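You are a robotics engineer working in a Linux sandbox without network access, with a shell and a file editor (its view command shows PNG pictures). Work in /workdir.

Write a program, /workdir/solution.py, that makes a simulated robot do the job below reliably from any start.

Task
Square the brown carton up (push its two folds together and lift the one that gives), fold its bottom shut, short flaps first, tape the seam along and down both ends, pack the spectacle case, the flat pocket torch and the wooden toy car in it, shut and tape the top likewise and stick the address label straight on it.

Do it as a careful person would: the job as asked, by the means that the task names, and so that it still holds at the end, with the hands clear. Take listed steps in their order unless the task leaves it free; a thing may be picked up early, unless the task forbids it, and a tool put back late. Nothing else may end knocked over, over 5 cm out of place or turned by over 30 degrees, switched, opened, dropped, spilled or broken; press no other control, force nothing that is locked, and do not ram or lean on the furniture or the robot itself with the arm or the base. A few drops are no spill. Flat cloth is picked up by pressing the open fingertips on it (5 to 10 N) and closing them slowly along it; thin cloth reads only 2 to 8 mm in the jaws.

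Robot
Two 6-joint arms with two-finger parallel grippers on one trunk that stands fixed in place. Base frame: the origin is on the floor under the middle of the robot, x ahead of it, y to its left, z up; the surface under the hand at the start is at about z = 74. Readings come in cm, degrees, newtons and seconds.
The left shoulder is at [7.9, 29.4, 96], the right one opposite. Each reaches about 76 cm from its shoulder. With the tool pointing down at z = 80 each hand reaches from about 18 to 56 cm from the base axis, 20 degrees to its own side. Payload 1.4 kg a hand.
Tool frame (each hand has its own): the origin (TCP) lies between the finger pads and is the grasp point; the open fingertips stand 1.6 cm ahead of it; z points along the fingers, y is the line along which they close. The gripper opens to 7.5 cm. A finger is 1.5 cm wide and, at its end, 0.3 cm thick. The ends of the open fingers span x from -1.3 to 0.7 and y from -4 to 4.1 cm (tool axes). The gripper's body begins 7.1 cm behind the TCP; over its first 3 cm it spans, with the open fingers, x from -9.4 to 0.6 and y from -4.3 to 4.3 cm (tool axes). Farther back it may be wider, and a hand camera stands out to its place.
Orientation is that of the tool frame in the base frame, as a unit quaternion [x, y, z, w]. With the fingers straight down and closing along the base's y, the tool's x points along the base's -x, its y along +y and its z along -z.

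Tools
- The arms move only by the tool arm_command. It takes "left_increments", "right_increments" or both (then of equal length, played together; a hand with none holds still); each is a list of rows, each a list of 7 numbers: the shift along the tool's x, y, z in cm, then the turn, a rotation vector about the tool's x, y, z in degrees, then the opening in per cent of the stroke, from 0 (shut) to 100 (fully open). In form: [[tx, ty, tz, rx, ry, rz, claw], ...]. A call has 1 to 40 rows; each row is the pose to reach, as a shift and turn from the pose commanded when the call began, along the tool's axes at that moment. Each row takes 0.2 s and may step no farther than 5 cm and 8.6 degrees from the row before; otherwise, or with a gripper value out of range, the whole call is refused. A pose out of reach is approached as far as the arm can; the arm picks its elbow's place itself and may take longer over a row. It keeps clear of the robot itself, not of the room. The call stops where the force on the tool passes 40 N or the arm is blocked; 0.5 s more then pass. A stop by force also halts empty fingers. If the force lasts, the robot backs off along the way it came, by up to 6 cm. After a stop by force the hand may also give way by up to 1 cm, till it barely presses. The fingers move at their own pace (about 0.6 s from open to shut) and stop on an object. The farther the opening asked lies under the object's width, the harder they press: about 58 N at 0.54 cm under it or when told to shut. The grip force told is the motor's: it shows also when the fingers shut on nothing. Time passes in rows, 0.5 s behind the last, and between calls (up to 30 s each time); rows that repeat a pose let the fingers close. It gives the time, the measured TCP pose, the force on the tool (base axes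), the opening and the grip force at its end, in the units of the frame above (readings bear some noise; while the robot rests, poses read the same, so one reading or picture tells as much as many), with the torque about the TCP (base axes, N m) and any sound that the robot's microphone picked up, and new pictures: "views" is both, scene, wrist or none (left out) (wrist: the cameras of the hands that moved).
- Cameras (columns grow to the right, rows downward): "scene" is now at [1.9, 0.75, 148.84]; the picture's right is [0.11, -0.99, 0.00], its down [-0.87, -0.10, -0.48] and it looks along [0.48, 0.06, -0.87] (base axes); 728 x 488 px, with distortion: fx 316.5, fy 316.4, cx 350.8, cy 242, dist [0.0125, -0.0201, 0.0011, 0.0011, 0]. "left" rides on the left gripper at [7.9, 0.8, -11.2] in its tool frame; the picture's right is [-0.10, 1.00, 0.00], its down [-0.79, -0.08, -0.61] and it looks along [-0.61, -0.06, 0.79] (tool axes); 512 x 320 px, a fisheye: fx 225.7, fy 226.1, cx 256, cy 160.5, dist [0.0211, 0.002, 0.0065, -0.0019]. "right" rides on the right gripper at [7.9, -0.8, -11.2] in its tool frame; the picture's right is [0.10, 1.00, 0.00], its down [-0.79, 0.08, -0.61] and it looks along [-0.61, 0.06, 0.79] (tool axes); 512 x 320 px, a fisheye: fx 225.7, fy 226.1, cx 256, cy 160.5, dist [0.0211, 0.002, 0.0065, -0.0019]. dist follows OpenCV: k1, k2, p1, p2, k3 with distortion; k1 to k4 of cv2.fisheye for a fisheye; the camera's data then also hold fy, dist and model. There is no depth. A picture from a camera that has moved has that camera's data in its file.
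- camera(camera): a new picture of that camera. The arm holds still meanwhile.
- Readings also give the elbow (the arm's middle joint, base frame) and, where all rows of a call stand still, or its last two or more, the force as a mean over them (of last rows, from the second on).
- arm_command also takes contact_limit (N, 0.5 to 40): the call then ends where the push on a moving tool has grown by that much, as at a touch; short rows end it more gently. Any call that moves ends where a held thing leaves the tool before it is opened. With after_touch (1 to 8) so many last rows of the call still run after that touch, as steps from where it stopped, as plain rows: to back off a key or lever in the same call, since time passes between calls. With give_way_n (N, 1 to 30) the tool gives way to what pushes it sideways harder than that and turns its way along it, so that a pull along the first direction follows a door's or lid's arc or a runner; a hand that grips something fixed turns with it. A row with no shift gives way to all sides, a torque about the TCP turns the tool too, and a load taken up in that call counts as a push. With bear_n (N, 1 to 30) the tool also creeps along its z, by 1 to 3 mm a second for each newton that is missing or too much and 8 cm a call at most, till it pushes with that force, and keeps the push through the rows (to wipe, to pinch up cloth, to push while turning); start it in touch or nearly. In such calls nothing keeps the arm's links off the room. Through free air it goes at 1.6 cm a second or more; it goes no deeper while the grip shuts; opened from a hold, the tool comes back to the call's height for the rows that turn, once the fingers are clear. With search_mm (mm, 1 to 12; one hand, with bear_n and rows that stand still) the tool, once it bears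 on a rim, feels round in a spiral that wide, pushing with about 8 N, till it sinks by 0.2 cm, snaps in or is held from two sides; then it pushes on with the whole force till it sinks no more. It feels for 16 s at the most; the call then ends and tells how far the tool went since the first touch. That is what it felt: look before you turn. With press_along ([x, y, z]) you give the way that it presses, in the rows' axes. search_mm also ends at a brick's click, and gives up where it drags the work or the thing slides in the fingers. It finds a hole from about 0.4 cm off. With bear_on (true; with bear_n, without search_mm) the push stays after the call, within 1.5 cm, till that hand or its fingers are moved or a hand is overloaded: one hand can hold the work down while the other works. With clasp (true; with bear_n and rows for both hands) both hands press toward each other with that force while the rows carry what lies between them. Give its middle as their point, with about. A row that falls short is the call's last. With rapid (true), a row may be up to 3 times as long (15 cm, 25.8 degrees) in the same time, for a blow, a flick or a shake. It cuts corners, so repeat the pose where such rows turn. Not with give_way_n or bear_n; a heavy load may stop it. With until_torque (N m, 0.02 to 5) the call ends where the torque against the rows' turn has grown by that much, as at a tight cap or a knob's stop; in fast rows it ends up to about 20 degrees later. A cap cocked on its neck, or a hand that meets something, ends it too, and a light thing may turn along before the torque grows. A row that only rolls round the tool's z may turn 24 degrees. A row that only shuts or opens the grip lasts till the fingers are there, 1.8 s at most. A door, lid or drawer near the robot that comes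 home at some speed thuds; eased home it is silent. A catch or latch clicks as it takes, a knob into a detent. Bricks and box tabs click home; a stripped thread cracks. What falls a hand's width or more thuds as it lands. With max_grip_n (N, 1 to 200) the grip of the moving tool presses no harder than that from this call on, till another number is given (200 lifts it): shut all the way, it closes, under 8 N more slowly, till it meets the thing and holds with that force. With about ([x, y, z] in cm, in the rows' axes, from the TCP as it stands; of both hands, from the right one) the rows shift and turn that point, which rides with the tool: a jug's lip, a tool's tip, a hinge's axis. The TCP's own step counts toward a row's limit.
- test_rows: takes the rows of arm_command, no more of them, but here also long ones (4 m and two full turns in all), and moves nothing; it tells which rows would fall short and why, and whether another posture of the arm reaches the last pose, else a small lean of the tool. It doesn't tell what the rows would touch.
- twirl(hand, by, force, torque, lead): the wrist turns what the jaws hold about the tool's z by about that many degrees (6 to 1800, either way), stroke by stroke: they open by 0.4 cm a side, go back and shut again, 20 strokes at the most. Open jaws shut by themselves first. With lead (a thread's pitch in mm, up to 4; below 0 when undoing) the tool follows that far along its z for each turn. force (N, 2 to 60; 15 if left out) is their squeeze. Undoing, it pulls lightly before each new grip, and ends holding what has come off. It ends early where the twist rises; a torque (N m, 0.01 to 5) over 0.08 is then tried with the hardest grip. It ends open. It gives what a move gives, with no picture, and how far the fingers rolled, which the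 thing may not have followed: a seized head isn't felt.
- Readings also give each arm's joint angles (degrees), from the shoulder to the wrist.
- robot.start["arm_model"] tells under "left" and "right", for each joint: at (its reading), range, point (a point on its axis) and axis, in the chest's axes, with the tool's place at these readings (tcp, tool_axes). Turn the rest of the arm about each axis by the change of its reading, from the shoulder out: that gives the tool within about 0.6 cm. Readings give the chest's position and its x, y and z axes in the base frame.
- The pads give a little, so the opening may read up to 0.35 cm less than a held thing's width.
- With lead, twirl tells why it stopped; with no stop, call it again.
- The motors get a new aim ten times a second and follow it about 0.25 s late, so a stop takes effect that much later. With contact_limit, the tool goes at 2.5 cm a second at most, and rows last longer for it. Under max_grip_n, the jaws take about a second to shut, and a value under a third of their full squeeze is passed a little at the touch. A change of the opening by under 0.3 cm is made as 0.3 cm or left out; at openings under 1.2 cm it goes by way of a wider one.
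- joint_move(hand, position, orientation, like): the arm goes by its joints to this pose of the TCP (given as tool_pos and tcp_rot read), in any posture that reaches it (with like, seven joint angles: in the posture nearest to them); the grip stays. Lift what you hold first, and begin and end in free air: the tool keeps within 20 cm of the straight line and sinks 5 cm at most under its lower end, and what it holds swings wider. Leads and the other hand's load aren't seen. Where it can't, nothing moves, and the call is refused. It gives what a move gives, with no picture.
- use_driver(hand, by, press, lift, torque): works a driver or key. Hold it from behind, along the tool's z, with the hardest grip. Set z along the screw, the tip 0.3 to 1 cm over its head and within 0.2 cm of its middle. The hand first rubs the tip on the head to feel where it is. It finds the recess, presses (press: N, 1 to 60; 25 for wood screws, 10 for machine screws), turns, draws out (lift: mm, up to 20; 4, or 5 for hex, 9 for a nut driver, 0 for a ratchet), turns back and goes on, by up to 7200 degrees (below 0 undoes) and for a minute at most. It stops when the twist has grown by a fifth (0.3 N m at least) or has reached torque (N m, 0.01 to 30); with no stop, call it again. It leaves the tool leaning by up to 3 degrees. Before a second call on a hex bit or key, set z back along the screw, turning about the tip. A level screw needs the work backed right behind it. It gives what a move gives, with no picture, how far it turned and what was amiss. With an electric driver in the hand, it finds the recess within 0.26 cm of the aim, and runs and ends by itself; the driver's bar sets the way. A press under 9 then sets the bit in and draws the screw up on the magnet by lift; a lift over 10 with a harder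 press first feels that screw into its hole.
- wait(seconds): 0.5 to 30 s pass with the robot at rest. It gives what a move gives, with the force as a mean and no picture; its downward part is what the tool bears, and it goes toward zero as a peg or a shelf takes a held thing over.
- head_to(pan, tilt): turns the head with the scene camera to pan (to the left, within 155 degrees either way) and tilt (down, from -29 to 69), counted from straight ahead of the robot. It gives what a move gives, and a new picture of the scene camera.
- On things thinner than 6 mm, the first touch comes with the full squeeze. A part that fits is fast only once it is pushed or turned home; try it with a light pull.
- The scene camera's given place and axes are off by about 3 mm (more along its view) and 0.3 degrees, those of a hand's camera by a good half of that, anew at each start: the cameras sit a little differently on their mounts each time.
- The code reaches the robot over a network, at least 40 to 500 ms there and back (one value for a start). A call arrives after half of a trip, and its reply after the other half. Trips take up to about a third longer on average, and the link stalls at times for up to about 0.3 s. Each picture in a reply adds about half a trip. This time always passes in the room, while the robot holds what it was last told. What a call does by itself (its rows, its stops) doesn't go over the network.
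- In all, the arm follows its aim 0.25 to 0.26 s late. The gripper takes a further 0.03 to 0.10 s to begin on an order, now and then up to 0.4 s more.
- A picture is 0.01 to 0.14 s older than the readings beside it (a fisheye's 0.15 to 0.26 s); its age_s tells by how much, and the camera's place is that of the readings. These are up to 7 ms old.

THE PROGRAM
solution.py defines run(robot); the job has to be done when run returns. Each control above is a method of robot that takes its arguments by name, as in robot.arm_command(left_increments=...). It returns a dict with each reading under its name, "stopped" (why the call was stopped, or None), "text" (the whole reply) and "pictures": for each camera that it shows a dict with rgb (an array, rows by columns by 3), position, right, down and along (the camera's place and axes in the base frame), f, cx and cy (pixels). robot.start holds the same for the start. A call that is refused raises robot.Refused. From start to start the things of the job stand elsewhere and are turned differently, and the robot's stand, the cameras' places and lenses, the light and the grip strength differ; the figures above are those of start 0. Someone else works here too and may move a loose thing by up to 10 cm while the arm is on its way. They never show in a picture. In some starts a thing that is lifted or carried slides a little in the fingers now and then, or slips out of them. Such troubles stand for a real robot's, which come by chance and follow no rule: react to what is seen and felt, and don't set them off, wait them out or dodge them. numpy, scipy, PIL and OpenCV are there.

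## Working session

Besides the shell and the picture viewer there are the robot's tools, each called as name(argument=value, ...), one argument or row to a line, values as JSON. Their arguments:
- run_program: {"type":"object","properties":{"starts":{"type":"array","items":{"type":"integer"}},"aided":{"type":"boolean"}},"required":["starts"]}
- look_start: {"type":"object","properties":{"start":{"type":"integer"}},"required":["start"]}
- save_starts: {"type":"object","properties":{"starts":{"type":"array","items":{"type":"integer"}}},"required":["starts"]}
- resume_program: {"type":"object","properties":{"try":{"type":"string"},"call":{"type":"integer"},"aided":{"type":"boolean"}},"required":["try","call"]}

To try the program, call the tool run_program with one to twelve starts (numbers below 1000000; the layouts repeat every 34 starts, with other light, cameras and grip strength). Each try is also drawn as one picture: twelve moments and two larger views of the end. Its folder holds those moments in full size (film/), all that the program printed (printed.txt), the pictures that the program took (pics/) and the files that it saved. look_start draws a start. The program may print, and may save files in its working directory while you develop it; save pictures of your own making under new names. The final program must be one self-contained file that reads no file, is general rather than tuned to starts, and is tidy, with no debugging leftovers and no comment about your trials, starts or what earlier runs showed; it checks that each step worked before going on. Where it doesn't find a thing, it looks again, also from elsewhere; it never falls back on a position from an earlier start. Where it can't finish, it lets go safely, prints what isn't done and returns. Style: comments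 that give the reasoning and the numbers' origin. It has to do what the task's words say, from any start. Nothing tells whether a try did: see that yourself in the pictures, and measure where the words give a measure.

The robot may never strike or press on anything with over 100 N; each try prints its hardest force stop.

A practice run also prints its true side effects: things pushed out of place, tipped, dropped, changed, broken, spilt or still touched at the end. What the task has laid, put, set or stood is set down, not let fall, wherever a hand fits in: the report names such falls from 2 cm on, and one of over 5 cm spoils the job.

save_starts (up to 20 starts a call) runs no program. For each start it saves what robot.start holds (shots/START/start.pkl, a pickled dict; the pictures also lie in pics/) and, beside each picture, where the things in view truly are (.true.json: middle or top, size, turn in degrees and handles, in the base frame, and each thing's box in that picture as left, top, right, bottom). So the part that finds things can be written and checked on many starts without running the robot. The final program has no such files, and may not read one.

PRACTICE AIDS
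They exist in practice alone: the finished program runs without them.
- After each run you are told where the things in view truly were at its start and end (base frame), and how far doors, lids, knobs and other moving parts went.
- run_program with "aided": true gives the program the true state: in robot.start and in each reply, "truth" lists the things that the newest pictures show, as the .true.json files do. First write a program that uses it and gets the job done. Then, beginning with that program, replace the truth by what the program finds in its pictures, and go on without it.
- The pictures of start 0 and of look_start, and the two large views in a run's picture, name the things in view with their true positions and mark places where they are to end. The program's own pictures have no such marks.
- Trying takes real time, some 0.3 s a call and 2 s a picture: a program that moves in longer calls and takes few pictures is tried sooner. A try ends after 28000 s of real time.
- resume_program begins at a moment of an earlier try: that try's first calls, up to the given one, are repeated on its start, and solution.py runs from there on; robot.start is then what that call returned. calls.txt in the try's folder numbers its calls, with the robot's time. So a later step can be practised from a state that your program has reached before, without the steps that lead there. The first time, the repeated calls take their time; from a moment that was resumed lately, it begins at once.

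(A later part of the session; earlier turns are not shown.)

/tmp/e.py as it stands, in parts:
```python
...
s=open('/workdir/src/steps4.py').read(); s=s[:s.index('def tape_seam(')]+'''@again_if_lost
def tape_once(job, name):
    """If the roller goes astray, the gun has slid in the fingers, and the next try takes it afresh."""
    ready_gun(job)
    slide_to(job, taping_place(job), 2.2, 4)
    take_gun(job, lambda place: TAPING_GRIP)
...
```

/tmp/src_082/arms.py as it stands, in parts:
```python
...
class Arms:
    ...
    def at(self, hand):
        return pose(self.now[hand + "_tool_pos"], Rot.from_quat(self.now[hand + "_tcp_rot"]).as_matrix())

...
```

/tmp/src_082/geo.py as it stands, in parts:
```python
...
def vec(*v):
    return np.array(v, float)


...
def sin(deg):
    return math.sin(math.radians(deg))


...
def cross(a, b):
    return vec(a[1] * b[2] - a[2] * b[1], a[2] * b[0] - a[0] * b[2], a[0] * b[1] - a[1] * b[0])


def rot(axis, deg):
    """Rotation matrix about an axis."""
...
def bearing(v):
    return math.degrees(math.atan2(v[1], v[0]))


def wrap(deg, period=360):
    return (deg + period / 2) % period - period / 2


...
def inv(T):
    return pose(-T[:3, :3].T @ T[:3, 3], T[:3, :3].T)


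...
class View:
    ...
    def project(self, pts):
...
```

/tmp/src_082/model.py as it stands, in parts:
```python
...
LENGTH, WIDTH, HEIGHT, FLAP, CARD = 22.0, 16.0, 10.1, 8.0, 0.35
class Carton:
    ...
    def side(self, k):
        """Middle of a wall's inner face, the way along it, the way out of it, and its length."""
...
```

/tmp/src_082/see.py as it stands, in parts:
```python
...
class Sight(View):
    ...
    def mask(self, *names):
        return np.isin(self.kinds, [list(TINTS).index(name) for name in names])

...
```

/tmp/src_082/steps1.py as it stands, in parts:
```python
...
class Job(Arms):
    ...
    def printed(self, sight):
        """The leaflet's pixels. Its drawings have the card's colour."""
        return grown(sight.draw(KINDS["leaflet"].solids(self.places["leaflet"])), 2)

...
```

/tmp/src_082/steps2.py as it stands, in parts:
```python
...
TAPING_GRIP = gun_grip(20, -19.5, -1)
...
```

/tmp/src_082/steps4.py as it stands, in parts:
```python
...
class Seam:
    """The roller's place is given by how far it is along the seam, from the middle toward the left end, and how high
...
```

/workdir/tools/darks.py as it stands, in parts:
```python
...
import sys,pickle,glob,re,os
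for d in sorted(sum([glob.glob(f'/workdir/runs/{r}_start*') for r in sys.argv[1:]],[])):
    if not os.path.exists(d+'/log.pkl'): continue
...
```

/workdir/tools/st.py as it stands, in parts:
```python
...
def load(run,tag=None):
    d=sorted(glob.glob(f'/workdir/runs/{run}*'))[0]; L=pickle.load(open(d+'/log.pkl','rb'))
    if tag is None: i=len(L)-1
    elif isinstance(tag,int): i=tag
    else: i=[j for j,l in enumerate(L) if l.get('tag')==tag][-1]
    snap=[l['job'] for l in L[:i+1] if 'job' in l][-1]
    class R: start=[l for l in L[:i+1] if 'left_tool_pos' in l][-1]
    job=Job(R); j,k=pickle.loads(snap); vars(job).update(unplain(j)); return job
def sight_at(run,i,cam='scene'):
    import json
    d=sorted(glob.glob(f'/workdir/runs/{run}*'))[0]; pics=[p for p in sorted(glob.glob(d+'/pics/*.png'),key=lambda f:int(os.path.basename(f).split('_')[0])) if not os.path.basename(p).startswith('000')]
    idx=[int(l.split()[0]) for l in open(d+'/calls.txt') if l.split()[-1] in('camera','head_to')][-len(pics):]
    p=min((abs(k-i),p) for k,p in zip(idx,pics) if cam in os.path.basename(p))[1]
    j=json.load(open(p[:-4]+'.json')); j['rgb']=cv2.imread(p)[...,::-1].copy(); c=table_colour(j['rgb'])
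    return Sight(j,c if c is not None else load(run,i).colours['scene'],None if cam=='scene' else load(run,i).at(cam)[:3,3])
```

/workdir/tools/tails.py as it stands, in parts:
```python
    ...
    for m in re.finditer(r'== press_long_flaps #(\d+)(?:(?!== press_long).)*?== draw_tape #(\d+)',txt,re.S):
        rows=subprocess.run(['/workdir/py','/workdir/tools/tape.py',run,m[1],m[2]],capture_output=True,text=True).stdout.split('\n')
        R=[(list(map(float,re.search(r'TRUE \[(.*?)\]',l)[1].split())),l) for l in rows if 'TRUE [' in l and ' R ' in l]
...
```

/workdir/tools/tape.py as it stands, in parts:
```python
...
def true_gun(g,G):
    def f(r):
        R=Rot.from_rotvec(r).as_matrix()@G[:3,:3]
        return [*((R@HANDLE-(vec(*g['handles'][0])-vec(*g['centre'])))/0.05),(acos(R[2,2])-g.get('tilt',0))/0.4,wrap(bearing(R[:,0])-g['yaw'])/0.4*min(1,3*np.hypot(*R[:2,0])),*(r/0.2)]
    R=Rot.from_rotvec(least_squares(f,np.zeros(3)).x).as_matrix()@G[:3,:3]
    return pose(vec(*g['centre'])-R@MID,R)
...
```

```bash
cd /workdir && cat src/dbg.py; cat tools/b2; cat tools/st.py; tools/b2 082 80 | head -70
```

```text
import pickle, json, time, os, sys, itertools, traceback
np.set_printoptions(precision=1, suppress=True, linewidth=170)
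VERBOSE=False; DRY=False; TRUTH={}; LOG=[]; KEEP={}; RESUME=None; JOB=[]
def snapshot(s): return pickle.dumps(({k:v for k,v in vars(s).items() if k not in('robot','now')},KEEP)) if False else pickle.dumps((plain({k:v for k,v in vars(s).items() if k not in('robot','now','random')}),plain(KEEP)))
def plain(v):
    if isinstance(v,Block): return ('#B',v.T,v.half*2)
    if isinstance(v,Carton): return ('#C',v.T,v.shear,v.upper,v.lower)
    if isinstance(v,dict): return {k:plain(x) for k,x in v.items()}
    if isinstance(v,list): return [plain(x) for x in v]
    return v
def unplain(v):
    if isinstance(v,tuple) and v and isinstance(v[0],str) and v[0] in('#B','#C'): return (Block if v[0]=='#B' else Carton)(*v[1:])
    if isinstance(v,dict): return {k:unplain(x) for k,x in v.items()}
    if isinstance(v,list): return [unplain(x) for x in v]
    return v
_note=Arms.note
def note(s,r):
    if r.get('truth') and (r.get('pictures') or {}).get('scene') is not None:
        for k in [k for k,v in TRUTH.items() if 'now' in v]: del TRUTH[k]
    for t in r.get('truth') or []: TRUTH[t['name'].replace('brown carton ','')]=t
    LOG.append({k:v for k,v in r.items() if k!='pictures'})
    if 'heard:' in r.get('text',''):
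        heard=r['text'].split('heard:')[1].split('\n')[0].strip()
        if heard.replace('rip','').strip(', ') not in('','nothing'): print('   heard',len(LOG)-1,heard[:60])
    return _note(s,r)
Arms.note=note
def mark(tag):
    s=JOB[0]; LOG[-1]['job']=snapshot(s); LOG[-1]['known']=dict(TRUTH); LOG[-1]['tag']=tag
    print(f"== {tag} #{len(LOG)-1} t{s.now['t']:.0f} cpu{time.process_time():.0f}")
_play=Arms.play
def play(s,paths,**k):
    for h,p in paths.items():
        m=min(solve(h,T)[1] for T in p)
        if m<-1: print('  !! margin',len(LOG),h,round(m,1),solve(h,min(p,key=lambda T:solve(h,T)[1]))[0].round(),[f.name for f in traceback.extract_stack() if f.name not in('play','glide','move','jaws','follow','travel','settle')][-1])
    try: _play(s,paths,**k)
    finally:
        r=s.now; LOG[-1]['job']=snapshot(s)
        notes=[l for l in r['text'].split('\n') if l and not any(l.startswith(w) for w in('t:','left_','right_','chest','head pan','left joints allow','right joints allow','stops so far','heard'))]
        for h,p in paths.items():
            M=s.at(h); LOG[-1][h+'_cmd']=p[-1]
            if VERBOSE or r['stopped'] or notes: print(f"#{len(LOG)-1} t{r['t']:.0f} {h[0]}",M[:3,3].round(1),'e',(M[:3,3]-p[-1][:3,3]).round(1),round(gap(M,p[-1])[1]),'F',s.force(h).round(),'w',s.width(h),(r['stopped'] or '')[:90],' | '.join(notes)[:140])
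Arms.play=play
_init=Job.__init__
def init(s,robot):
    _init(s,robot); JOB[:]=[s]
    if RESUME:
        import base64,zlib
        R=pickle.loads(zlib.decompress(base64.b64decode(RESUME))); TRUTH.update(R['truth'])
        j,k=pickle.loads(R['job']); vars(s).update(unplain(j)); KEEP.update(unplain(k))
    LOG[-1].update(job=snapshot(s),known=dict(TRUTH))
Job.__init__=init
WHY={}
def why(s,hand,way,opening=None,skip=(),work=None,mates=None,**k):
    out=[]; held=len(s.load[hand])
    for i,(T,w) in enumerate(zip(way,np.broadcast_to(opening,len(way)))):
        q,m=solve(hand,T); j=np.minimum(q-Q_LO,Q_HI-q); out.append((m/5,i,'q%d=%d'%(j.argmin(),q[j.argmin()]) if j.min()<=m+1e-6 else 'reach'))
        b=s.shape(hand,q,w); rest=np.delete(b[held:],FINGER_ENDS,0); ids=np.delete(np.arange(len(b)-held),FINGER_ENDS)
        for n,ks in s.blocks.items():
            if n not in skip: out.append((room(b,ks),i,n))
        out.append((own_room(hand,b),i,'own')); out.append((2.5*((rest[:,2]-rest[:,3]).min()-TABLE),i,'table'))
        for n,blk in enumerate(work[i] if work else()):
            d=blk.distance(rest[:,:3])-rest[:,3]; out.append((2.5*d.min(),i,'work%d/ball%d'%(n,ids[d.argmin()])))
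        if mates: out.append((between(b,mates[i]),i,'mate'))
    return '%s %s@%d=%.1f'%(hand[0],*min(out)[:0:-1],min(out)[0])
_choose=Arms.choose
def choose(s,hand,make,choices,cost=None,enough=3.0,**k):
    p=_choose(s,hand,make,choices,cost,enough,**k)
    if p.way: WHY[id(p.way)]=(p.way,why(s,hand,p.way,**k))
    return p
Arms.choose=choose
_feasible=feasible
def feasible(plan,what,least=-3.0):
    ways=plan.way.values() if isinstance(plan.way,dict) else [plan.way]
    if isinstance(plan.way,np.ndarray): return (print('  plan',round(float(plan.score),1),what,'()',plan.choice[0],plan.way[:2,3]) if VERBOSE or DRY or plan.score<0 or KEEP.get('plans') else 0) or _feasible(plan,what,least)
    if VERBOSE or DRY or plan.score<0 or KEEP.get('plans'): print('  plan',round(float(plan.score),1),what,tuple(plan.choice.values()) if isinstance(plan.choice,dict) else plan.choice,*[WHY.get(id(w),'--')[1] for w in ways])
    return _feasible(plan,what,least)
def state(tag=''):
    t=TRUTH; c=t.get('brown carton',{})
    g=lambda k:round(t[k]['now']) if k in t else '-'
    if c: print('   TRUTH',tag,c.get('centre'),c.get('yaw'),c.get('tilt'),'walls',*[g(k+' wall') for k in('left','back','right')],'bot',*[g(k+' bottom flap') for k in('left','right','front','back')],'top',*[g(k+' top flap') for k in('left','right','front','back')])
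def see(job,tag=''):
    if not DRY: job.look(); state(tag)
_see=Job.see_carton
def see_carton(s,guess,*a,**k):
    K=_see(s,guess,*a,**k); c=TRUTH.get('brown carton')
    if K is None: print('   carton not seen')
    elif c:
        e=min([K.side(i)[0]+.17*K.side(i)[2]-c['centre'] for i in(1,3)],key=np.linalg.norm); w=[TRUTH[n]['now'] for n in('left wall','right wall') if n in TRUTH]
        print('   seen',K.middle,round(bearing(K.seam)),round(K.shear),'moved',(K.middle-guess.middle)[:2],'err',e,round(wrap(bearing(K.seam)-c['yaw'],180)),'true shear',w[:1],'tilt',c['tilt'])
    return K
Job.see_carton=see_carton
def traced(f,n):
    def g(job,*a,**k):
        r=f(job,*a,**k)
        if KEEP.get('plans'): see(job)
        mark('moved '+a[0] if n.startswith('move_') else n+' '+a[0] if n=='pack_good' else n); return r
    return g
for _n in 'slide_to bend_short_flap iron_short_flap spread_near_flap hold_short_flaps finish_long_flap draw_tape move_good move_gun slide_carton square_up stand_up set_square shut_end tape_seam lay_over turn_over pack_good take_label lay_label stick_label press_long_flaps spread_long_flaps take_stock return_gun survey'.split():
    if _n in globals(): globals()[_n]=traced(globals()[_n],_n)
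STEPS=[(w,globals()[f.__name__]) for w,f in STEPS]
TRACE=False
def true_roller(job,seam):
    if DRY or TRACE<2: return ''
    job.look(); g=TRUTH.get('blue tape gun'); G=job.at('right')@inv(TAPING_GRIP); d=vec(*g['centre'])-apply(G,[-14.15,5,0]); return vec(d@seam.way,d@cross(seam.way,Z),d[2])
def true_label(job):
    l,c=TRUTH.get('address label'),TRUTH.get('brown carton')
    return l and c and 'true yaw %.0f'%wrap(l['yaw']-c['yaw'],90)+' tilt %d z'%l['tilt']+str(l.get('foot_top_z'))
def dry_patch():
    def roller(s,job):
        p=(job.aim['right']@inv(TAPING_GRIP))[:3,3]-s.top; a,z=p@s.way,p[2]
        f=sys._getframe(1).f_locals.get('stages',[(0,3)])[-1]; a,z=f[0],f[1]
        return (END,-1,0) if a>END-.5 and z>0 else (a+2*(a<-10),1.2,0) if z>1.1 else (END*np.sign(a),z,0)
    Arms.press=lambda s,h,T,f:s.move(h,T); Seam.centre=lambda *a:0; Squeeze.slack=lambda s:-1.2; Seam.roller=roller; _d=draw_tape; Sight0=type('S',(),dict(mask=lambda s,*a:np.zeros((2,2),bool),draw=lambda s,*a:np.ones((2,2)))); _l=Job.look; Job.look=lambda s,*a,**k:(_l(s,*a,**k),Sight0())[1]
    Job.review=lambda s,sight:True; globals().update(see_which=lambda job,*g:job.put_carton(g[1]) or job.park(*HANDS),flap_left_up=lambda job:0,seam_gapes=lambda job:False,see_label=lambda job,place:place); globals().update(shows_inside=lambda job,name:True,tape_shows=lambda job:True,draw_tape=lambda job:_d(job) or True)
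def where(e):
    print('FAILED' if DRY else '   at #%d'%(len(LOG)-1),repr(e)[:100 if DRY else 0],[f'{f.name}:{f.lineno}' for f in traceback.extract_tb(e.__traceback__)[1:] if f.name not in('g','repeated','feasible','play','glide','move')])
    if DRY: raise SystemExit
def finish():
    pickle.dump(LOG,open('log.pkl','wb')); print(' '*2600)
def run(robot):
    job=Job(robot)
    try: main(job)
    except SystemExit: pass
    except Exception as e:
        print('FAILED',repr(e),[f'{f.name}:{f.lineno}' for f in traceback.extract_tb(e.__traceback__)[2:] if f.name not in('g','repeated','feasible','play','glide','move')]); KEEP['failed']=repr(e)
    if not DRY: job.call('head_to',pan=150,tilt=-20); finish()
def probe(job,tag=''):
    see(job,tag)
    for h in HANDS: print('      ',h[0],'tip',job.tip(h),'lag',job.tip(h)-apply(job.aim[h],TIP),'F',job.force(h).round())

_follow=Squeeze.follow
def follow(s,stages,**k):
    if not KEEP.get('probe') or DRY or len(stages)<3 or stages[0][0]>stages[-1][0]: return _follow(s,stages,**k)
    for st in stages:
        _follow(s,[st],**k); j=s.job; j.look(); c=TRUTH['brown carton']; w=[TRUTH[n]['now'] for n in('left wall','right wall') if n in TRUTH]
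        print('     cmd',st[0],round(st[1]),'true',w[:1],'tilt',c['tilt'],'z',c['centre'][2],'slack %.1f'%s.slack(),*[(j.tip(h)[2]-s.unloaded(h)[2]).round(1) for h in HANDS],*[j.force(h)[1:].round() for h in HANDS])
Squeeze.follow=follow
#!/usr/bin/env python3
# tools/b2 RUN [starts]: only troubles, compactly
import sys,glob,re
for d in sorted(glob.glob(f'/workdir/runs/{sys.argv[1]}_start*'),key=lambda d:int(d.split('start')[1])):
    n=d.split('start')[1]
    if sys.argv[2:] and n not in sys.argv[2:]: continue
    L=open(d+'/printed.txt').read().split('\n'); out=[]; last=''
    for i,l in enumerate(L):
        m=re.match(r'(?:== \S+ |  !! margin |)#?(\d+) ',l.replace('  !! margin ','#')) 
        if m: last=m.group(1)
        if l.startswith('Trouble'): out.append(re.sub(r'[;(].*|a move was ','',l[9:])[:60]+' '+re.sub(r":\d+|['\[\] ]",'',L[i+1].replace('   at ','')).replace(',','>')[:90])
        elif l.startswith('   taping:'): out.append(f'#{last} '+l.strip()[:60])
        elif l.startswith(('Not done','The carton is','Traceback')): out.append(l[:60])
        elif 'leant on' in l: out.append('#'+last+' '+re.search(r'the \w+ [\w ]+? leant on[^|]*',l).group(0).replace('leant on something, up to','leant')[:50].strip())
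        elif l.startswith('  plan') and float(l.split()[1])<-1: out.append(f'#{last}'+l[:100])
    ded=[]
    for o in out:
        k=re.sub(r'[-\d.]+','',o)
        if ded and ded[-1][0]==k: ded[-1][2]+=1
        else: ded.append([k,o,1])
    print(f'-- {n} (L{int(n)%34})')
    for k,o,c in (ded if len(ded)<12 else ded[:9]+ded[-2:]): print('  ',o,f'x{c}' if c>1 else '')
# exec(open('tools/st.py').read()); job=load('063','lay_gun_down')
import pickle,glob
exec(open('/workdir/solution.py').read().split("RESUME='")[0].split("RESUME=b")[0])
def load(run,tag=None):
    d=sorted(glob.glob(f'/workdir/runs/{run}*'))[0]; L=pickle.load(open(d+'/log.pkl','rb'))
    if tag is None: i=len(L)-1
    elif isinstance(tag,int): i=tag
    else: i=[j for j,l in enumerate(L) if l.get('tag')==tag][-1]
    snap=[l['job'] for l in L[:i+1] if 'job' in l][-1]
    class R: start=[l for l in L[:i+1] if 'left_tool_pos' in l][-1]
    job=Job(R); j,k=pickle.loads(snap); vars(job).update(unplain(j)); return job
def sight_at(run,i,cam='scene'):
    import json
    d=sorted(glob.glob(f'/workdir/runs/{run}*'))[0]; pics=[p for p in sorted(glob.glob(d+'/pics/*.png'),key=lambda f:int(os.path.basename(f).split('_')[0])) if not os.path.basename(p).startswith('000')]
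    idx=[int(l.split()[0]) for l in open(d+'/calls.txt') if l.split()[-1] in('camera','head_to')][-len(pics):]
    p=min((abs(k-i),p) for k,p in zip(idx,pics) if cam in os.path.basename(p))[1]
    j=json.load(open(p[:-4]+'.json')); j['rgb']=cv2.imread(p)[...,::-1].copy(); c=table_colour(j['rgb'])
    return Sight(j,c if c is not None else load(run,i).colours['scene'],None if cam=='scene' else load(run,i).at(cam)[:3,3])
-- 80 (L12)
   #3  plan -1.8 reach the carton's folds ((28, 10, 0, 0), (20, 0, 0, 0)) l label@7=-1.6 r own@5=1.4 
   #38  plan -1.8 slide the carton ((15, 10, 0, 0), (15, 0, 0, 0)) l label@5=-0.7 r own@5=1.7 
   #128  plan -1.9 reach the carton's folds ((28, 40, 0, 0), (20, 0, 0, 0)) l label@7=0.5 r own@1=-0.4 
   #185  plan -1.1 stand the carton up (35, 6, -65, 6.2) l own@0=0.6 
   the tape does not cover the seam #625tape_seam x3
   Not done: tape the bottom; turn the carton over; pack the go 
```

```bash
cd /workdir && sed -n '/shut_end/,$p' runs/082_start80/printed.txt | cut -c1-170 | head -60; ls runs/082_start80; sed -n '/== stand_up/,/shut_end/p' runs/082_start80/printed.txt | cut -c1-170 | head -60
```

```text
== shut_end #323 t699 cpu62
   seen [ 43.1 -26.4  87. ] -66 90 moved [ 0.1 -0.1] err [-0.1  0.4 -0. ] -1 true shear [88.8] tilt 90
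   clasp 2.5 lacking -1.5 nearer 0.0 give 0.13
   seen [ 40.6 -18.6  87. ] -47 90 moved [0.1 0.9] err [-0.1  0.3 -0. ] 1 true shear [88.9] tilt 90
== slide_to #331 t721 cpu63
   seen [ 40.5 -18.5  87. ] -48 90 moved [-0.   0.1] err [-0.1  0.4 -0. ] 0 true shear [88.9] tilt 90
   seen [ 40.5 -18.4  87. ] -48 90 moved [-0.   0.2] err [-0.2  0.5 -0. ] 0 true shear [88.9] tilt 90
   dark 15 153 jut 0 0
   gape 0.09
== press_long_flaps #345 t743 cpu65
   centre 0.3 0.46 0.0 0.08
   wall 352 4.5 0 True
   centre -0.4 0.73 0.0 0.10
   centre 0.8 0.82 0.2 0.15
   end 388 4 0 ['rip']
== draw_tape #393 t840 cpu66
   heard 395 snap
   seen [ 41.3 -18.5  87. ] -45 90 moved [ 0.8 -0.1] err [-0.1  0.3 -0. ] 0 true shear [] tilt 90
== slide_to #404 t870 cpu67
   seen [ 41.4 -18.4  87. ] -46 90 moved [0.1 0.1] err [-0.1  0.5 -0. ] -1 true shear [88.9] tilt 90
== press_long_flaps #415 t895 cpu67
   centre -0.1 0.57 -3.0 0.00
   wall 422 4.5 0 True
   centre -0.5 0.59 -3.0 0.00
   centre 0.7 0.71 -3.0 0.00
   end 458 4 0 ['rip']
== draw_tape #463 t990 cpu69
   heard 465 snap
   seen [ 42.4 -19.2  87. ] -41 90 moved [ 1.1 -0.6] err [-0.1  0.2 -0. ] 2 true shear [] tilt 90
   seen [ 42.5 -19.1  87. ] -42 90 moved [0. 0.] err [-0.1  0.3 -0. ] 1 true shear [88.9] tilt 90
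   clasp 2.0 lacking 1.8 nearer 0.0 give 0.25
   seen [ 40.1 -19.   87. ] -47 90 moved [-0.4  0.5] err [-0.2  0.4 -0. ] 1 true shear [88.9] tilt 90
== slide_to #482 t1041 cpu71
   seen [ 40.3 -19.1  87. ] -47 90 moved [ 0.2 -0.1] err [-0.1  0.6 -0. ] 0 true shear [88.9] tilt 90
== press_long_flaps #493 t1063 cpu72
   centre 0.1 0.47 -1.4 0.00
   wall 500 4.5 0 False
   wall 503 6 0 True
   centre -0.4 0.70 -3.0 0.00
   centre 0.9 0.74 -3.0 0.00
   end 539 4 0 ['rip']
== draw_tape #544 t1164 cpu73
   heard 546 snap
   seen [ 40.3 -19.1  87. ] -47 90 moved [ 0.2 -0.1] err [-0.2  0.4 -0. ] 0 true shear [] tilt 90
== slide_to #555 t1194 cpu74
   seen [ 40.4 -19.   87. ] -47 90 moved [0.1 0.1] err [-0.1  0.5 -0. ] 0 true shear [88.9] tilt 90
== press_long_flaps #566 t1220 cpu75
   centre -0.1 0.44 -1.3 0.00
   wall 573 4.5 0 True
   centre -0.6 0.60 -3.0 0.00
   centre 0.8 0.71 -3.0 0.00
   end 609 4 0 ['rip']
== draw_tape #614 t1313 cpu76
   heard 616 snap
   seen [ 42.4 -19.3  87. ] -41 90 moved [ 2.1 -0.2] err [-0.1  0.2 -0. ] 0 true shear [] tilt 90
Trouble: the tape does not cover the seam
   at #625  ['tape_seam:2488']
   seen [ 42.4 -19.3  87. ] -40 90 moved [-0. -0.] err [-0.1  0.1 -0. ] 1 true shear [] tilt 90
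== take_stock #627 t1343 cpu77
   seen [ 42.4 -19.3  87. ] -41 90 moved [0. 0.] err [-0.1  0.2 -0. ] 0 true shear [88.9] tilt 90
calls.txt
film
film.png
log.pkl
pics
printed.txt
solution.py
== stand_up #192 t374 cpu51
   seen [ 39.7 -23.1  87. ] -72 52 moved [-0.4 -1.9] err [ 0.2  1.3 -0.9] -5 true shear [54.3] tilt 91
   seen [ 39.9 -23.3  87. ] -72 52 moved [ 0.2 -0.2] err [ 0.4  1.2 -1. ] -5 true shear [54.3] tilt 91
   seen [ 39.1 -27.9  87. ] -64 93 moved [-0.9 -0.2] err [ 0.2  0.1 -0. ] 0 true shear [91.5] tilt 90
== set_square #206 t415 cpu53
== moved tape gun #220 t439 cpu53
== slide_to #220 t439 cpu53
   seen [ 39.1 -27.9  87. ] -65 93 moved [-0.  0.] err [ 0.1  0.2 -0. ] -1 true shear [91.5] tilt 90
== bend_short_flap #229 t467 cpu54
   seen [ 37.5 -27.7  87. ] -56 90 moved [-1.7  0.1] err [ 0.   0.3 -0. ] 0 true shear [88.2] tilt 90
   seen [ 37.5 -27.7  87. ] -56 90 moved [-0. -0.] err [ 0.   0.3 -0. ] 0 true shear [88.2] tilt 90
== iron_short_flap #235 t491 cpu55
   seen [ 37.2 -27.9  87. ] -56 90 moved [-0.2 -0.1] err [ 0.1  0.2 -0. ] 0 true shear [87.6] tilt 90
   seen [ 37.2 -27.8  87. ] -57 90 moved [0.  0.1] err [ 0.1  0.3 -0. ] -1 true shear [87.6] tilt 90
== bend_short_flap #245 t520 cpu56
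   seen [ 38.6 -27.   87. ] -53 86 moved [1.4 0.8] err [-0.1  0.3 -0. ] 0 true shear [86.0] tilt 90
   seen [ 38.5 -27.   87. ] -53 86 moved [-0.1  0. ] err [-0.1  0.3 -0. ] 0 true shear [86.0] tilt 90
== iron_short_flap #251 t544 cpu57
   seen [ 37.3 -25.3  87. ] -53 90 moved [-1.2  1.7] err [ 0.1 -0.  -0. ] 1 true shear [87.5] tilt 90
   seen [ 37.3 -25.2  87. ] -53 90 moved [-0.1  0.1] err [ 0.   0.1 -0. ] 1 true shear [87.5] tilt 90
   seen [ 36.4 -24.7  87. ] -50 90 moved [-0.8  0.5] err [-0.2  0.5 -0.2] 0 true shear [90.4] tilt 90
   seen [ 39.5 -27.3  87. ] -67 90 moved [-0.5  0.4] err [-0.1  0.4 -0.2] 0 true shear [90.9] tilt 90
== spread_near_flap #266 t578 cpu58
   seen [ 40.  -26.9  87. ] -66 90 moved [0.5 0.3] err [-0.3  0.5 -0.2] 1 true shear [90.7] tilt 90
  plan -0.6 hold the short flaps (16, 10, 2) r work10/ball36@3=-0.1
== hold_short_flaps #270 t590 cpu59
   seen [ 39.6 -28.   87. ] -70 90 moved [-0.4 -0.3] err [ 0.4  0.2 -0.2] 0 true shear [87.7] tilt 90
   seen [ 38.9 -28.   87. ] -71 90 moved [-0.7  0. ] err [ 0.1  0.3 -0. ] 0 true shear [88.2] tilt 90
== finish_long_flap #295 t639 cpu60
== slide_to #295 t639 cpu60
   seen [ 38.7 -28.1  87. ] -69 90 moved [-0.2 -0.2] err [-0. -0. -0.] 2 true shear [88.2] tilt 90
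   seen [ 38.4 -28.3  87. ] -69 90 moved [-0.3 -0.2] err [-0.  -0.2 -0.2] 2 true shear [88.2] tilt 90
   seen [ 42.7 -27.6  87. ] -63 90 moved [2.7 0.1] err [ 0.  -0.6 -1.5] 2 true shear [89.4] tilt 93
   seen [ 43.  -26.4  87. ] -65 90 moved [0.3 1.2] err [-0.1  0.4 -0. ] 0 true shear [88.8] tilt 90
== finish_long_flap #322 t691 cpu62
== shut_end #323 t699 cpu62
```

```bash
cd /workdir && cat > /tmp/a.py <<'E'
exec(open('/workdir/tools/st.py').read())
ims=[]
for i in (403,473,554,624):
    job=load('082_start80',i+1); s=sight_at('082_start80',i); carton=job.carton
    top = carton.middle + (HEIGHT / 2 + CARD) * Z
    spots = [top + along * carton.seam for along in range(-10, 11)]
    spots += [top - (LENGTH / 2 + CARD) * carton.seam - down * Z for down in (0, 1, 2, 3)]
    px = s.project([[p + aside * carton.across for aside in (-1, 0, 1)] for p in spots]).round().astype(int)
    m=s.mask("tape")[px[..., 1], px[..., 0]].any(1); print(i,''.join('#' if a else '.' for a in m))
    c=px.reshape(-1,2).mean(0).astype(int); im=s.rgb.copy(); k=im.copy(); k[s.mask('tape')]=(255,255,0)
    for p in px.reshape(-1,2): k[p[1],p[0]]=(255,0,0)
    ims.append(np.vstack([cv2.resize(a[c[1]-70:c[1]+70,c[0]-80:c[0]+80],None,fx=2.2,fy=2.2,interpolation=cv2.INTER_NEAREST) for a in (im,k)]))
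cv2.imwrite('/tmp/m.png',np.hstack(ims)[...,::-1])
E
./py /tmp/a.py; cat tools/tape.py | head -30
```

```text
403 ########################.
473 #####################....
554 ########################.
624 #####################....
# ./py tools/tape.py RUN i j : roller (read, true) in the seam frame; true is relative to the true carton
import sys
exec(open('/workdir/tools/st.py').read())
from scipy.optimize import least_squares
run=sys.argv[1]; a,b=int(sys.argv[2]),int(sys.argv[3]); L=pickle.load(open(f'/workdir/runs/{run}/log.pkl','rb')); job=load(run,a); seam=Seam(job.carton)
B=np.column_stack([seam.way,cross(Z,seam.way),Z]); MID=vec(-14.15,5,0); HANDLE=vec(-8.85,-1.8,0)
for l in L:
    g={x['name']:x for x in l.get('truth') or []}.get('blue tape gun')
    if g and abs(g.get('tilt',0))<2 and g['centre'][2]<78 and 'handles' in g: HANDLE=rot(Z,-g['yaw'])@(vec(*g['handles'][0])-vec(*g['centre'])); break
def true_gun(g,G):
    def f(r):
        R=Rot.from_rotvec(r).as_matrix()@G[:3,:3]
        return [*((R@HANDLE-(vec(*g['handles'][0])-vec(*g['centre'])))/0.05),(acos(R[2,2])-g.get('tilt',0))/0.4,wrap(bearing(R[:,0])-g['yaw'])/0.4*min(1,3*np.hypot(*R[:2,0])),*(r/0.2)]
    R=Rot.from_rotvec(least_squares(f,np.zeros(3)).x).as_matrix()@G[:3,:3]
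    return pose(vec(*g['centre'])-R@MID,R)
for i in range(a,b+1):
    l=L[i]
    if 'right_tool_pos' not in l: continue
    job.now=l; G=job.at('right')@inv(TAPING_GRIP); t={x['name']:x for x in l.get('truth') or []}; g=t.get('blue tape gun'); c=t.get('brown carton')
    s=f"{i} {'LR'['right_cmd' in l]} roller {(G[:3,3]-seam.top)@B} lean {90-acos(G[:3,0]@seam.way):.0f} F {(job.force('right')@B).round()}"
    if g and c and 'handles' in g:
        T=true_gun(g,G); box=min([(vec(*c["centre"])-job.carton.side(k)[0]-.17*job.carton.side(k)[2])@B for k in(1,3)],key=np.linalg.norm); dy=wrap(c['yaw']-bearing(job.carton.seam),180); p=(T[:3,3]-seam.top)@B-box*[1,1,0]; p[1]-=p[0]*sin(dy)
        s+=f" TRUE {p} lean {90-acos(T[:3,0]@seam.way):.0f} yaw {90-acos(T[:3,2]@seam.way):.0f} tip {90-acos(T[2,2]):.0f} box {box[:2]} {dy:.0f}"
    print(s,f"L {job.tip('left')[2]-seam.top[2]:.1f} {job.force('left')[2]:.0f}",l['text'].partition('heard:')[2].split('\n')[0])
```

View /tmp/m.png

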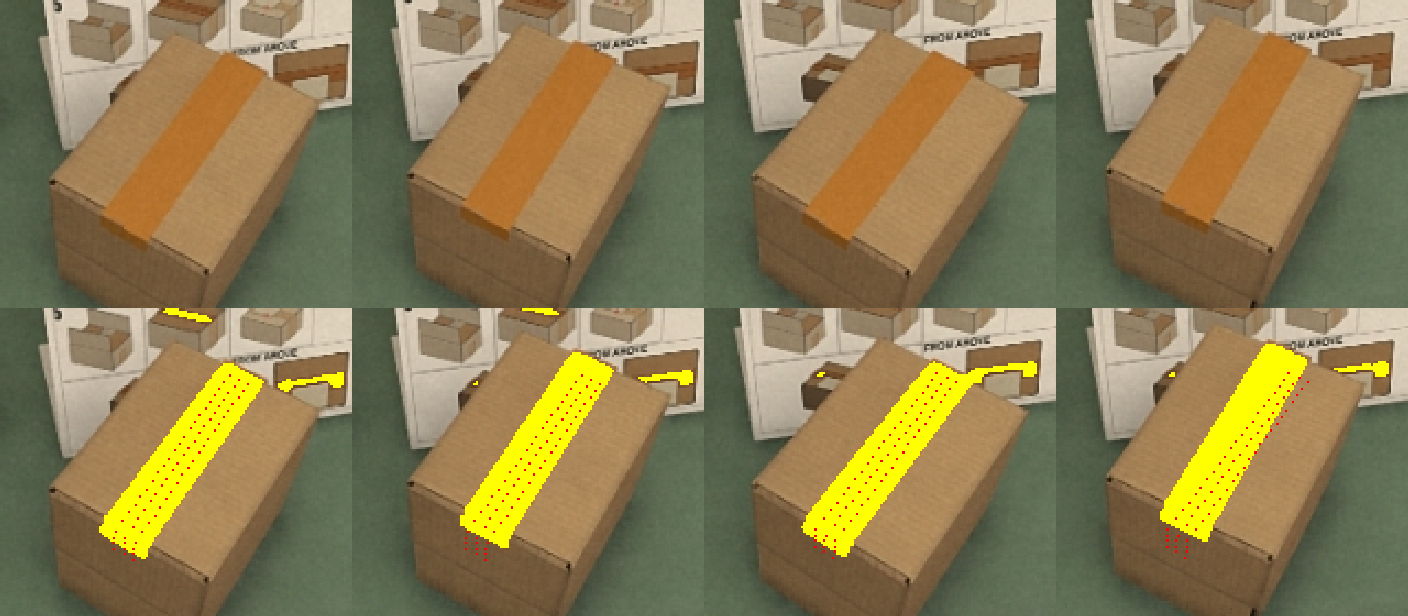

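```bash
cd /workdir && ./py tools/tape.py 082_start80 372 394 | cut -c1-200; echo; ./py tools/tape.py 082_start64 $(grep -m1 -o 'end [0-9]*' runs/082_start64/printed.txt | cut -d' ' -f2 | awk '{print $1-14, $1+4}') | cut -c1-200; grep -h '^   end ' runs/08[012]_start*/printed.txt | cut -d' ' -f6- | sort | uniq -c
```

```text
372 L roller [0.6 0.1 3.3] lean -11 F [-2. -0.  2.] TRUE [0.2 0.4 1.1] lean -11 yaw -2 tip 1 box [-0.5  0.4] -0 L 0.9 12 
373 L roller [0.7 0.1 3.3] lean -11 F [-1.  0.  1.] TRUE [0.2 0.5 1.1] lean -11 yaw -2 tip 1 box [-0.5  0.3] -0 L 0.9 14 
375 R roller [ 3.5 -0.   3.2] lean -24 F [-1. -1. -1.] TRUE [1.7 0.6 1.2] lean -27 yaw -3 tip 3 box [-0.5  0.3] -0 L 0.9 15 
376 R roller [5.9 0.  2.5] lean -37 F [ 0. -0.  1.] TRUE [3.3 0.4 1.2] lean -42 yaw -3 tip 5 box [-0.5  0.3] -0 L 0.9 14  rip
377 R roller [ 7.9 -0.9  1.6] lean -50 F [-0.  1. -1.] TRUE [ 5.  -1.2  1.3] lean -56 yaw -3 tip 4 box [-0.5  0.3] -0 L 0.9 15 
378 R roller [ 9.3 -0.6  1.3] lean -51 F [ 0. -0.  1.] TRUE [ 6.1 -1.2  1.4] lean -59 yaw -4 tip 4 box [-0.5  0.3] -0 L 0.9 14  rip
379 R roller [10.  -0.5  1.2] lean -51 F [-3.  1. -1.] TRUE [ 6.8 -1.1  1.3] lean -59 yaw -4 tip 4 box [-0.5  0.3] -0 L 0.9 14 
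380 R roller [11.  -0.6  1.1] lean -51 F [-2.  0. -1.] TRUE [ 7.7 -1.2  1.3] lean -59 yaw -4 tip 4 box [-0.5  0.3] -0 L 0.9 14  rip
381 R roller [11.9 -0.6  1.1] lean -51 F [-3.  1. -1.] TRUE [ 8.5 -1.3  1.2] lean -58 yaw -4 tip 3 box [-0.5  0.3] -0 L 0.9 13 
382 R roller [12.9 -0.6  1.1] lean -51 F [-1.  1. -2.] TRUE [ 9.5 -1.3  1.3] lean -58 yaw -4 tip 3 box [-0.5  0.3] -0 L 0.9 14 
383 R roller [13.8 -0.6  1. ] lean -50 F [-2.  1. -2.] TRUE [10.3 -1.2  1.3] lean -58 yaw -4 tip 3 box [-0.5  0.3] -0 L 0.9 14 
384 R roller [15.9 -0.8 -0.1] lean -47 F [-3.  0. -5.] TRUE [12.5 -1.5 -0.1] lean -55 yaw -4 tip 2 box [-0.5  0.3] -0 L 0.9 15 
385 R roller [16.6  0.3 -1. ] lean -51 F [-1.  1. -4.] TRUE [13.1 -0.5 -0.6] lean -59 yaw -3 tip 3 box [-0.5  0.3] -0 L 0.9 14 
386 R roller [14.6 -0.6 -1.3] lean -49 F [ 6. -0. -3.] TRUE [12.8 -1.6 -1. ] lean -57 yaw -5 tip 2 box [-1.7 -0.5] 4 L 0.9 13  rip
387 R roller [12.2  1.5  1. ] lean -57 F [-2.  0. -5.] TRUE [10.6  0.5  1.7] lean -65 yaw -2 tip 4 box [-1.9 -0.5] 4 L 0.9 13  rip
388 R roller [9.9 1.2 0.1] lean -64 F [ 3. -0.  2.] TRUE [8.4 0.4 1.3] lean -73 yaw 0 tip 6 box [-1.9 -0.5] 4 L 0.9 13  rip
389 R roller [8.8 0.2 0.4] lean -57 F [ 2. -1.  4.] TRUE [6.9 0.1 1.4] lean -66 yaw 1 tip 5 box [-1.9 -0.5] 4 L 0.9 12  rip
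390 R roller [ 8.  -0.5  0.7] lean -52 F [2. 2. 5.] TRUE [ 6.1 -0.3  1.3] lean -61 yaw 1 tip 4 box [-1.9 -0.5] 4 L 0.9 13 
391 R roller [ 7.4 -1.2  1. ] lean -46 F [2. 0. 8.] TRUE [ 5.3 -0.6  1.3] lean -55 yaw 2 tip 2 box [-1.9 -0.5] 4 L 0.9 13  rip
392 R roller [ 7.3 -1.6  1.3] lean -40 F [2. 0. 9.] TRUE [ 5.1 -0.8  1.2] lean -49 yaw 1 tip 0 box [-1.9 -0.5] 4 L 0.9 13 
393 R roller [20.8 -0.3  6.4] lean -13 F [-0.  1. -7.] TRUE [19.5  0.1  4.1] lean -18 yaw -3 tip 2 box [-1.9 -0.5] 4 L 0.9 13  rip
394 L roller [20.8 -0.3  6.4] lean -13 F [ 0.  1. -5.] TRUE [19.3  0.5  4.1] lean -19 yaw -4 tip 2 box [-1.8 -0.6] 3 L 5.7 -1 

-14 R roller [-17.4  53.6 -16.3] lean 30 F [-4.  1.  0.] TRUE [-46.8  31.4  -7.9] lean -43 yaw -0 tip 90 box [0.  0.4] 0 L 17.6 0 
-13 R roller [-17.4  53.8 -16.1] lean 30 F [-1.  1. -0.] TRUE [-46.8  31.4  -7.9] lean -43 yaw -0 tip 90 box [0.  0.4] 0 L 17.6 0 
-12 R roller [-17.5  53.8 -20.1] lean 29 F [ 2. -1.  1.] TRUE [-46.8  31.4  -7.9] lean -43 yaw -0 tip 90 box [0.  0.4] 0 L 17.6 -0 
-11 R roller [-17.5  53.8 -20.6] lean 29 F [-0.  1.  1.] TRUE [-46.8  31.4  -7.9] lean -43 yaw -0 tip 90 box [0.  0.4] 0 L 17.6 -0 
-10 R roller [-17.5  53.7 -20.6] lean 29 F [ 2. -0.  0.] TRUE [-46.7  31.2  -7.5] lean -43 yaw 2 tip 88 box [0.  0.4] 0 L 17.6 -0 
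-9 R roller [-16.5  54.2 -15.5] lean 31 F [-1.  0. -6.] TRUE [-46.1  31.5  -4.6] lean -43 yaw -3 tip 87 box [0.  0.4] 0 L 17.6 -0 
-8 R roller [-10.4  50.1 -16.2] lean 29 F [-4.  1. -6.] TRUE [-38.7  25.6  -5.2] lean -39 yaw -3 tip 87 box [0.  0.4] 0 L 17.6 -0 
-7 R roller [-10.5  50.  -19.4] lean 29 F [-0. -0. -3.] TRUE [-38.8  25.7  -8.2] lean -40 yaw -3 tip 87 box [0.  0.4] 0 L 17.6 0 
-6 R roller [-11.6  49.8 -20.5] lean 27 F [-1.  1. -2.] TRUE [-39.5  25.5  -8.3] lean -40 yaw -2 tip 88 box [0.  0.4] 0 L 17.6 0 
-5 R roller [-12.2  49.3 -20.9] lean 27 F [-2.  0. -0.] TRUE [-39.6  25.6  -7.9] lean -40 yaw -0 tip 90 box [0.  0.4] 0 L 17.6 -0 
-4 R roller [-12.5  49.4 -15.5] lean 26 F [ 0. -1. -1.] TRUE [-39.6  25.6  -7.9] lean -40 yaw -0 tip 90 box [0.  0.4] 0 L 17.6 1 
-3 R roller [12.9 35.5  9. ] lean 42 F [-1.  0.  0.] TRUE [-39.6  25.6  -7.9] lean -40 yaw 0 tip 90 box [0.  0.4] 0 L 17.6 -0 
-1 L roller [12.9 35.4  9. ] lean 42 F [-1.  0.  0.] TRUE [-39.6  25.6  -7.9] lean -40 yaw 0 tip 90 box [0.  0.4] 0 L 17.6 0 
0 L roller [21.7 23.3  7.5] lean 44 F [ 1. -0.  1.] TRUE [-41.1  -7.8  -7.9] lean -38 yaw 0 tip 90 box [ 2.5 -0.2] -55 L 8.8 0 
1 L roller [21.7 23.3  7.5] lean 44 F [1. 0. 0.] TRUE [-41.1  -7.8  -7.9] lean -38 yaw 0 tip 90 box [ 2.5 -0.2] -55 L 17.5 1 
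2 R roller [13.1 35.5  9.4] lean 42 F [-0. -0. -1.] TRUE [-41.1  -7.8  -7.9] lean -38 yaw 0 tip 90 box [ 2.5 -0.2] -55 L 17.5 1 
3 L roller [13.1 35.5  9.4] lean 42 F [-1.  0. -1.] TRUE [-41.1  -7.8  -7.9] lean -38 yaw 0 tip 90 box [ 2.5 -0.2] -55 L 17.5 1 
4 L roller [13.1 35.5  9.4] lean 42 F [-1. -0. -1.] TRUE [-41.1  -7.8  -7.9] lean -38 yaw 0 tip 90 box [ 2.5 -0.2] -55 L -5.1 -0 
      1 4 0 ['rip', 'rip']
     49 4 0 ['rip']
      9 4 0 []
      1 6 -0.9 []
      1 6 0 ['rip', 'rip']
      6 6 0 ['rip']
      1 6 0 ['snap', 'rip']
      1 6 0 []
      1 6 0.9 []
```

```bash
cd /workdir && cat > tools/ends.py <<'E'
# true roller at the left end for every pass
import sys,re
src=open('/workdir/tools/tape.py').read()
exec(open('/workdir/tools/st.py').read())
from scipy.optimize import least_squares
exec(src[src.index('def true_gun'):src.index('for i in range(a,b+1)')])
MID=vec(-14.15,5,0)
for d in sorted(sum([glob.glob(f'/workdir/runs/{r}_start*') for r in sys.argv[1:]],[])):
    run=os.path.basename(d); txt=open(d+'/printed.txt').read()
    if not os.path.exists(d+'/log.pkl'): continue
    L=pickle.load(open(d+'/log.pkl','rb')); HANDLE=vec(-8.85,-1.8,0)
    for l in L:
        g={x['name']:x for x in l.get('truth') or []}.get('blue tape gun')
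        if g and abs(g.get('tilt',0))<2 and g['centre'][2]<78 and 'handles' in g: HANDLE=rot(Z,-g['yaw'])@(vec(*g['handles'][0])-vec(*g['centre'])); break
    for m in list(re.finditer(r'   end (\d+) 4 0 (.*)',txt))[:3]:
        e=int(m[1]); job=load(run+'/',e); seam=Seam(job.carton); B=np.column_stack([seam.way,cross(Z,seam.way),Z]); out=[]
        for i in range(e-5,e+1):
            l=L[i]; job.now=l; G=job.at('right')@inv(TAPING_GRIP); t={x['name']:x for x in l.get('truth') or []}; g=t.get('blue tape gun'); c=t.get('brown carton')
            if not(g and c and 'handles' in g): out.append('-'); continue
            T=true_gun(g,G); box=min([(vec(*c["centre"])-job.carton.side(k)[0]-.17*job.carton.side(k)[2])@B for k in(1,3)],key=np.linalg.norm); dy=wrap(c['yaw']-bearing(job.carton.seam),180); p=(T[:3,3]-seam.top)@B-box*[1,1,0]; p[1]-=p[0]*sin(dy)
            r=(G[:3,3]-seam.top)@B
            out.append('%4.1f %4.1f%s'%(p[0],p[2],'r' if 'rip' in l['text'].partition('heard:')[2].split('\n')[0] else ' ')+(' y%4.1f'%p[1] if i==e else '')+(' off %4.1f %4.1f'%(r[0]-p[0],r[2]-p[2]) if i==e-5 else ''))
        print(run[:3],run[9:].rjust(2),e,'|'.join(out),m[2][:8])
E
./py tools/ends.py 081 082
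```

```text
Traceback (most recent call last):
  File "/workdir/tools/ends.py", line 16, in <module>
    e=int(m[1]); job=load(run+'/',e); seam=Seam(job.carton); B=np.column_stack([seam.way,cross(Z,seam.way),Z]); out=[]
                     ~~~~^^^^^^^^^^^
  File "<string>", line 5, in load
NotADirectoryError: [Errno 20] Not a directory: '/workdir/runs/081_start55/calls.txt/log.pkl'
```

```bash
cd /workdir && sed -i "s#job=load(run+'/',e)#job=load(run,e)#" tools/ends.py && ./py tools/ends.py 081 082
```

```text
081 55 273 11.0  1.2r off -1.8 -0.0|14.1 -0.9 |14.6 -1.6 |12.8 -1.8r|12.9 -1.3 |12.8 -5.0  y 0.8 []
081 55 599 -|-|-|-|-|- ['rip']
081 56 292 10.8  1.1  off  1.6  0.7|13.4 -0.6 |14.0 -1.3 |12.5 -1.8r|12.5 -1.1 |12.5 -4.5r y-0.3 ['rip']
081 56 1303  9.9  0.9  off  1.7  0.7|12.5 -0.5 |13.2 -1.4 |12.2 -2.2r|12.2 -1.5 |12.2 -4.8r y-1.0 ['rip']
081 57 288  9.1  1.1r off -0.4 -1.4|13.0 -0.4r|13.5 -1.8 |13.0 -2.1r|13.0 -1.4 |13.0 -5.0r y 0.3 ['rip']
081 57 633  9.0  0.9r off -0.3 -1.9|12.9 -1.0r|13.5 -2.2 |12.4 -2.4r|12.5 -1.7r|12.5 -5.3r y 0.2 ['rip']
081 58 259 10.8  1.0  off  0.5 -0.1|13.3 -0.7 |14.1 -1.5 |12.7 -1.9r|12.5 -1.1 |12.6 -4.6r y 0.5 ['rip']
081 58 609 10.2  1.0  off  0.9 -0.2|12.7 -0.8 |13.4 -1.8 |12.2 -2.1r|12.0 -1.5 |12.1 -4.8r y 0.8 ['rip']
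081 59 315 10.6  1.2  off  1.0  0.3|13.3 -0.7 |13.8 -1.4 |12.5 -1.6r|12.6 -1.1 |12.5 -4.3r y-0.7 ['rip']
081 59 695 10.2  1.0  off  1.2  0.5|12.7 -0.8 |13.2 -1.6 |12.2 -2.1r|12.1 -1.5 |12.2 -5.0r y-0.2 ['rip']
081 60 280 12.0  0.4  off  0.9  1.2|13.7 -0.9 |14.5 -1.2 |12.8 -1.3 |12.9 -1.0 |12.8 -4.5r y-0.1 ['rip', 
081 60 614 10.8  0.9  off  1.4  0.9|13.2 -0.9 |13.9 -1.3 |12.5 -2.0r|12.4 -1.1 |12.6 -4.5r y-0.2 ['rip']
081 61 257  9.2  1.4r off -1.3 -0.8|13.4 -0.5 |14.1 -1.4 |12.5 -1.8r|12.5 -1.2 |12.5 -4.7  y 1.2 []
081 61 611  8.4  1.0r off -0.6 -0.8|12.6 -0.5r|12.8 -1.8 |12.2 -2.4r|12.2 -1.7r|12.2 -5.3r y 1.4 ['rip']
081 62 262  9.8  1.3r off -2.2 -0.6|14.5 -0.8 |15.1 -1.6 |12.5 -1.5r|12.3 -1.2 |12.5 -4.8  y 0.4 []
081 62 610  9.9  1.2r off -2.3 -0.7|14.6 -0.9 |15.1 -2.0 |12.6 -1.9 |12.5 -1.5 |12.7 -5.2  y 0.2 []
081 63 262 12.3  0.2  off -1.2 -0.4|14.2 -1.1 |14.8 -1.8 |12.6 -1.7r|12.6 -1.4 |12.6 -5.0r y 0.5 ['rip']
081 63 593 10.3  0.9  off -0.7 -0.4|13.3 -1.1 |13.8 -2.2 |12.5 -2.6r|12.5 -1.9 |12.5 -5.6r y 0.8 ['rip']
082 64 261 10.1  1.2r off -1.3  0.3|13.2 -0.4 |13.9 -1.5 |12.6 -1.8r|12.4 -1.2 |12.4 -4.7  y 1.0 []
082 64 650 10.3  1.0r off -1.8 -0.0|13.0 -0.9 |13.6 -1.9 |12.5 -2.1r|12.5 -1.6 |12.5 -5.3r y 0.4 ['rip']
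082 65 262 11.2  1.0r off  2.5  0.8|13.2 -0.4 |14.1 -0.8 |12.6 -1.2r|12.2  0.3r| 7.7  1.1  y 1.9 []
082 65 343 10.0  1.1  off  3.0  1.0|12.2  0.1 |12.9 -0.8 |13.6 -1.2r|13.5 -0.4 |13.5 -3.8r y-0.7 ['rip']
082 65 422 10.5  1.3r off  3.3  0.7|12.8 -0.2 |13.6 -0.7 |12.9 -0.9r|11.1  1.3r| 8.2  1.3  y 1.5 []
082 66 301 12.2  0.3  off -0.3  0.6|14.0 -1.2 |14.6 -1.4 |12.6 -1.6r|12.5 -1.2 |12.4 -4.7r y-0.6 ['rip']
082 67 341 10.2  1.1  off  0.3  0.7|13.0 -0.4 |13.5 -1.5 |12.9 -2.0r|12.6 -1.2 |12.9 -4.7r y 0.6 ['rip']
082 67 688  9.7  1.1r off  1.1  0.5|12.6 -0.8 |13.1 -1.7 |12.3 -2.4r|12.4 -1.3r|12.5 -5.1r y 0.1 ['rip']
082 71 259 10.7  1.3  off -1.9  0.8|13.8 -0.9 |14.2 -1.6 |12.6 -1.4 |12.8 -1.2 |12.8 -4.7  y 0.4 []
082 74 268 10.0  1.2r off -2.5 -0.3|14.3 -0.4 |15.2 -1.4 |12.7 -1.5r|12.8 -1.3 |12.7 -4.9r y 0.9 ['rip']
082 75 292 10.3  1.2  off  0.8  0.7|12.5 -0.2 |13.1 -1.1 |12.7 -1.7r|12.9 -1.0 |12.9 -4.5r y-0.6 ['rip']
082 75 648 -|-|-|-|-|- ['rip']
082 80 388 10.3  1.3  off  3.5 -0.3|12.5 -0.1 |13.1 -0.6 |12.8 -1.0r|10.6  1.7r| 8.4  1.3r y 0.4 ['rip']
082 80 458 10.3  1.3  off  3.4 -0.1|12.5 -0.2r|13.2 -0.5 |12.8 -0.7r|10.5  1.7r| 8.2  1.3r y 0.5 ['rip']
082 80 539 10.7  1.1  off  3.4 -0.2|12.6 -0.1 |13.4 -0.4 |12.3 -0.9r|10.1  1.9r| 7.8  1.3r y 0.5 ['rip']
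082 90 334 10.5  1.1  off  1.7  0.6|13.1 -0.7 |13.5 -1.4 |12.5 -2.1r|12.5 -1.3 |12.3 -4.7r y-0.5 ['rip']
```

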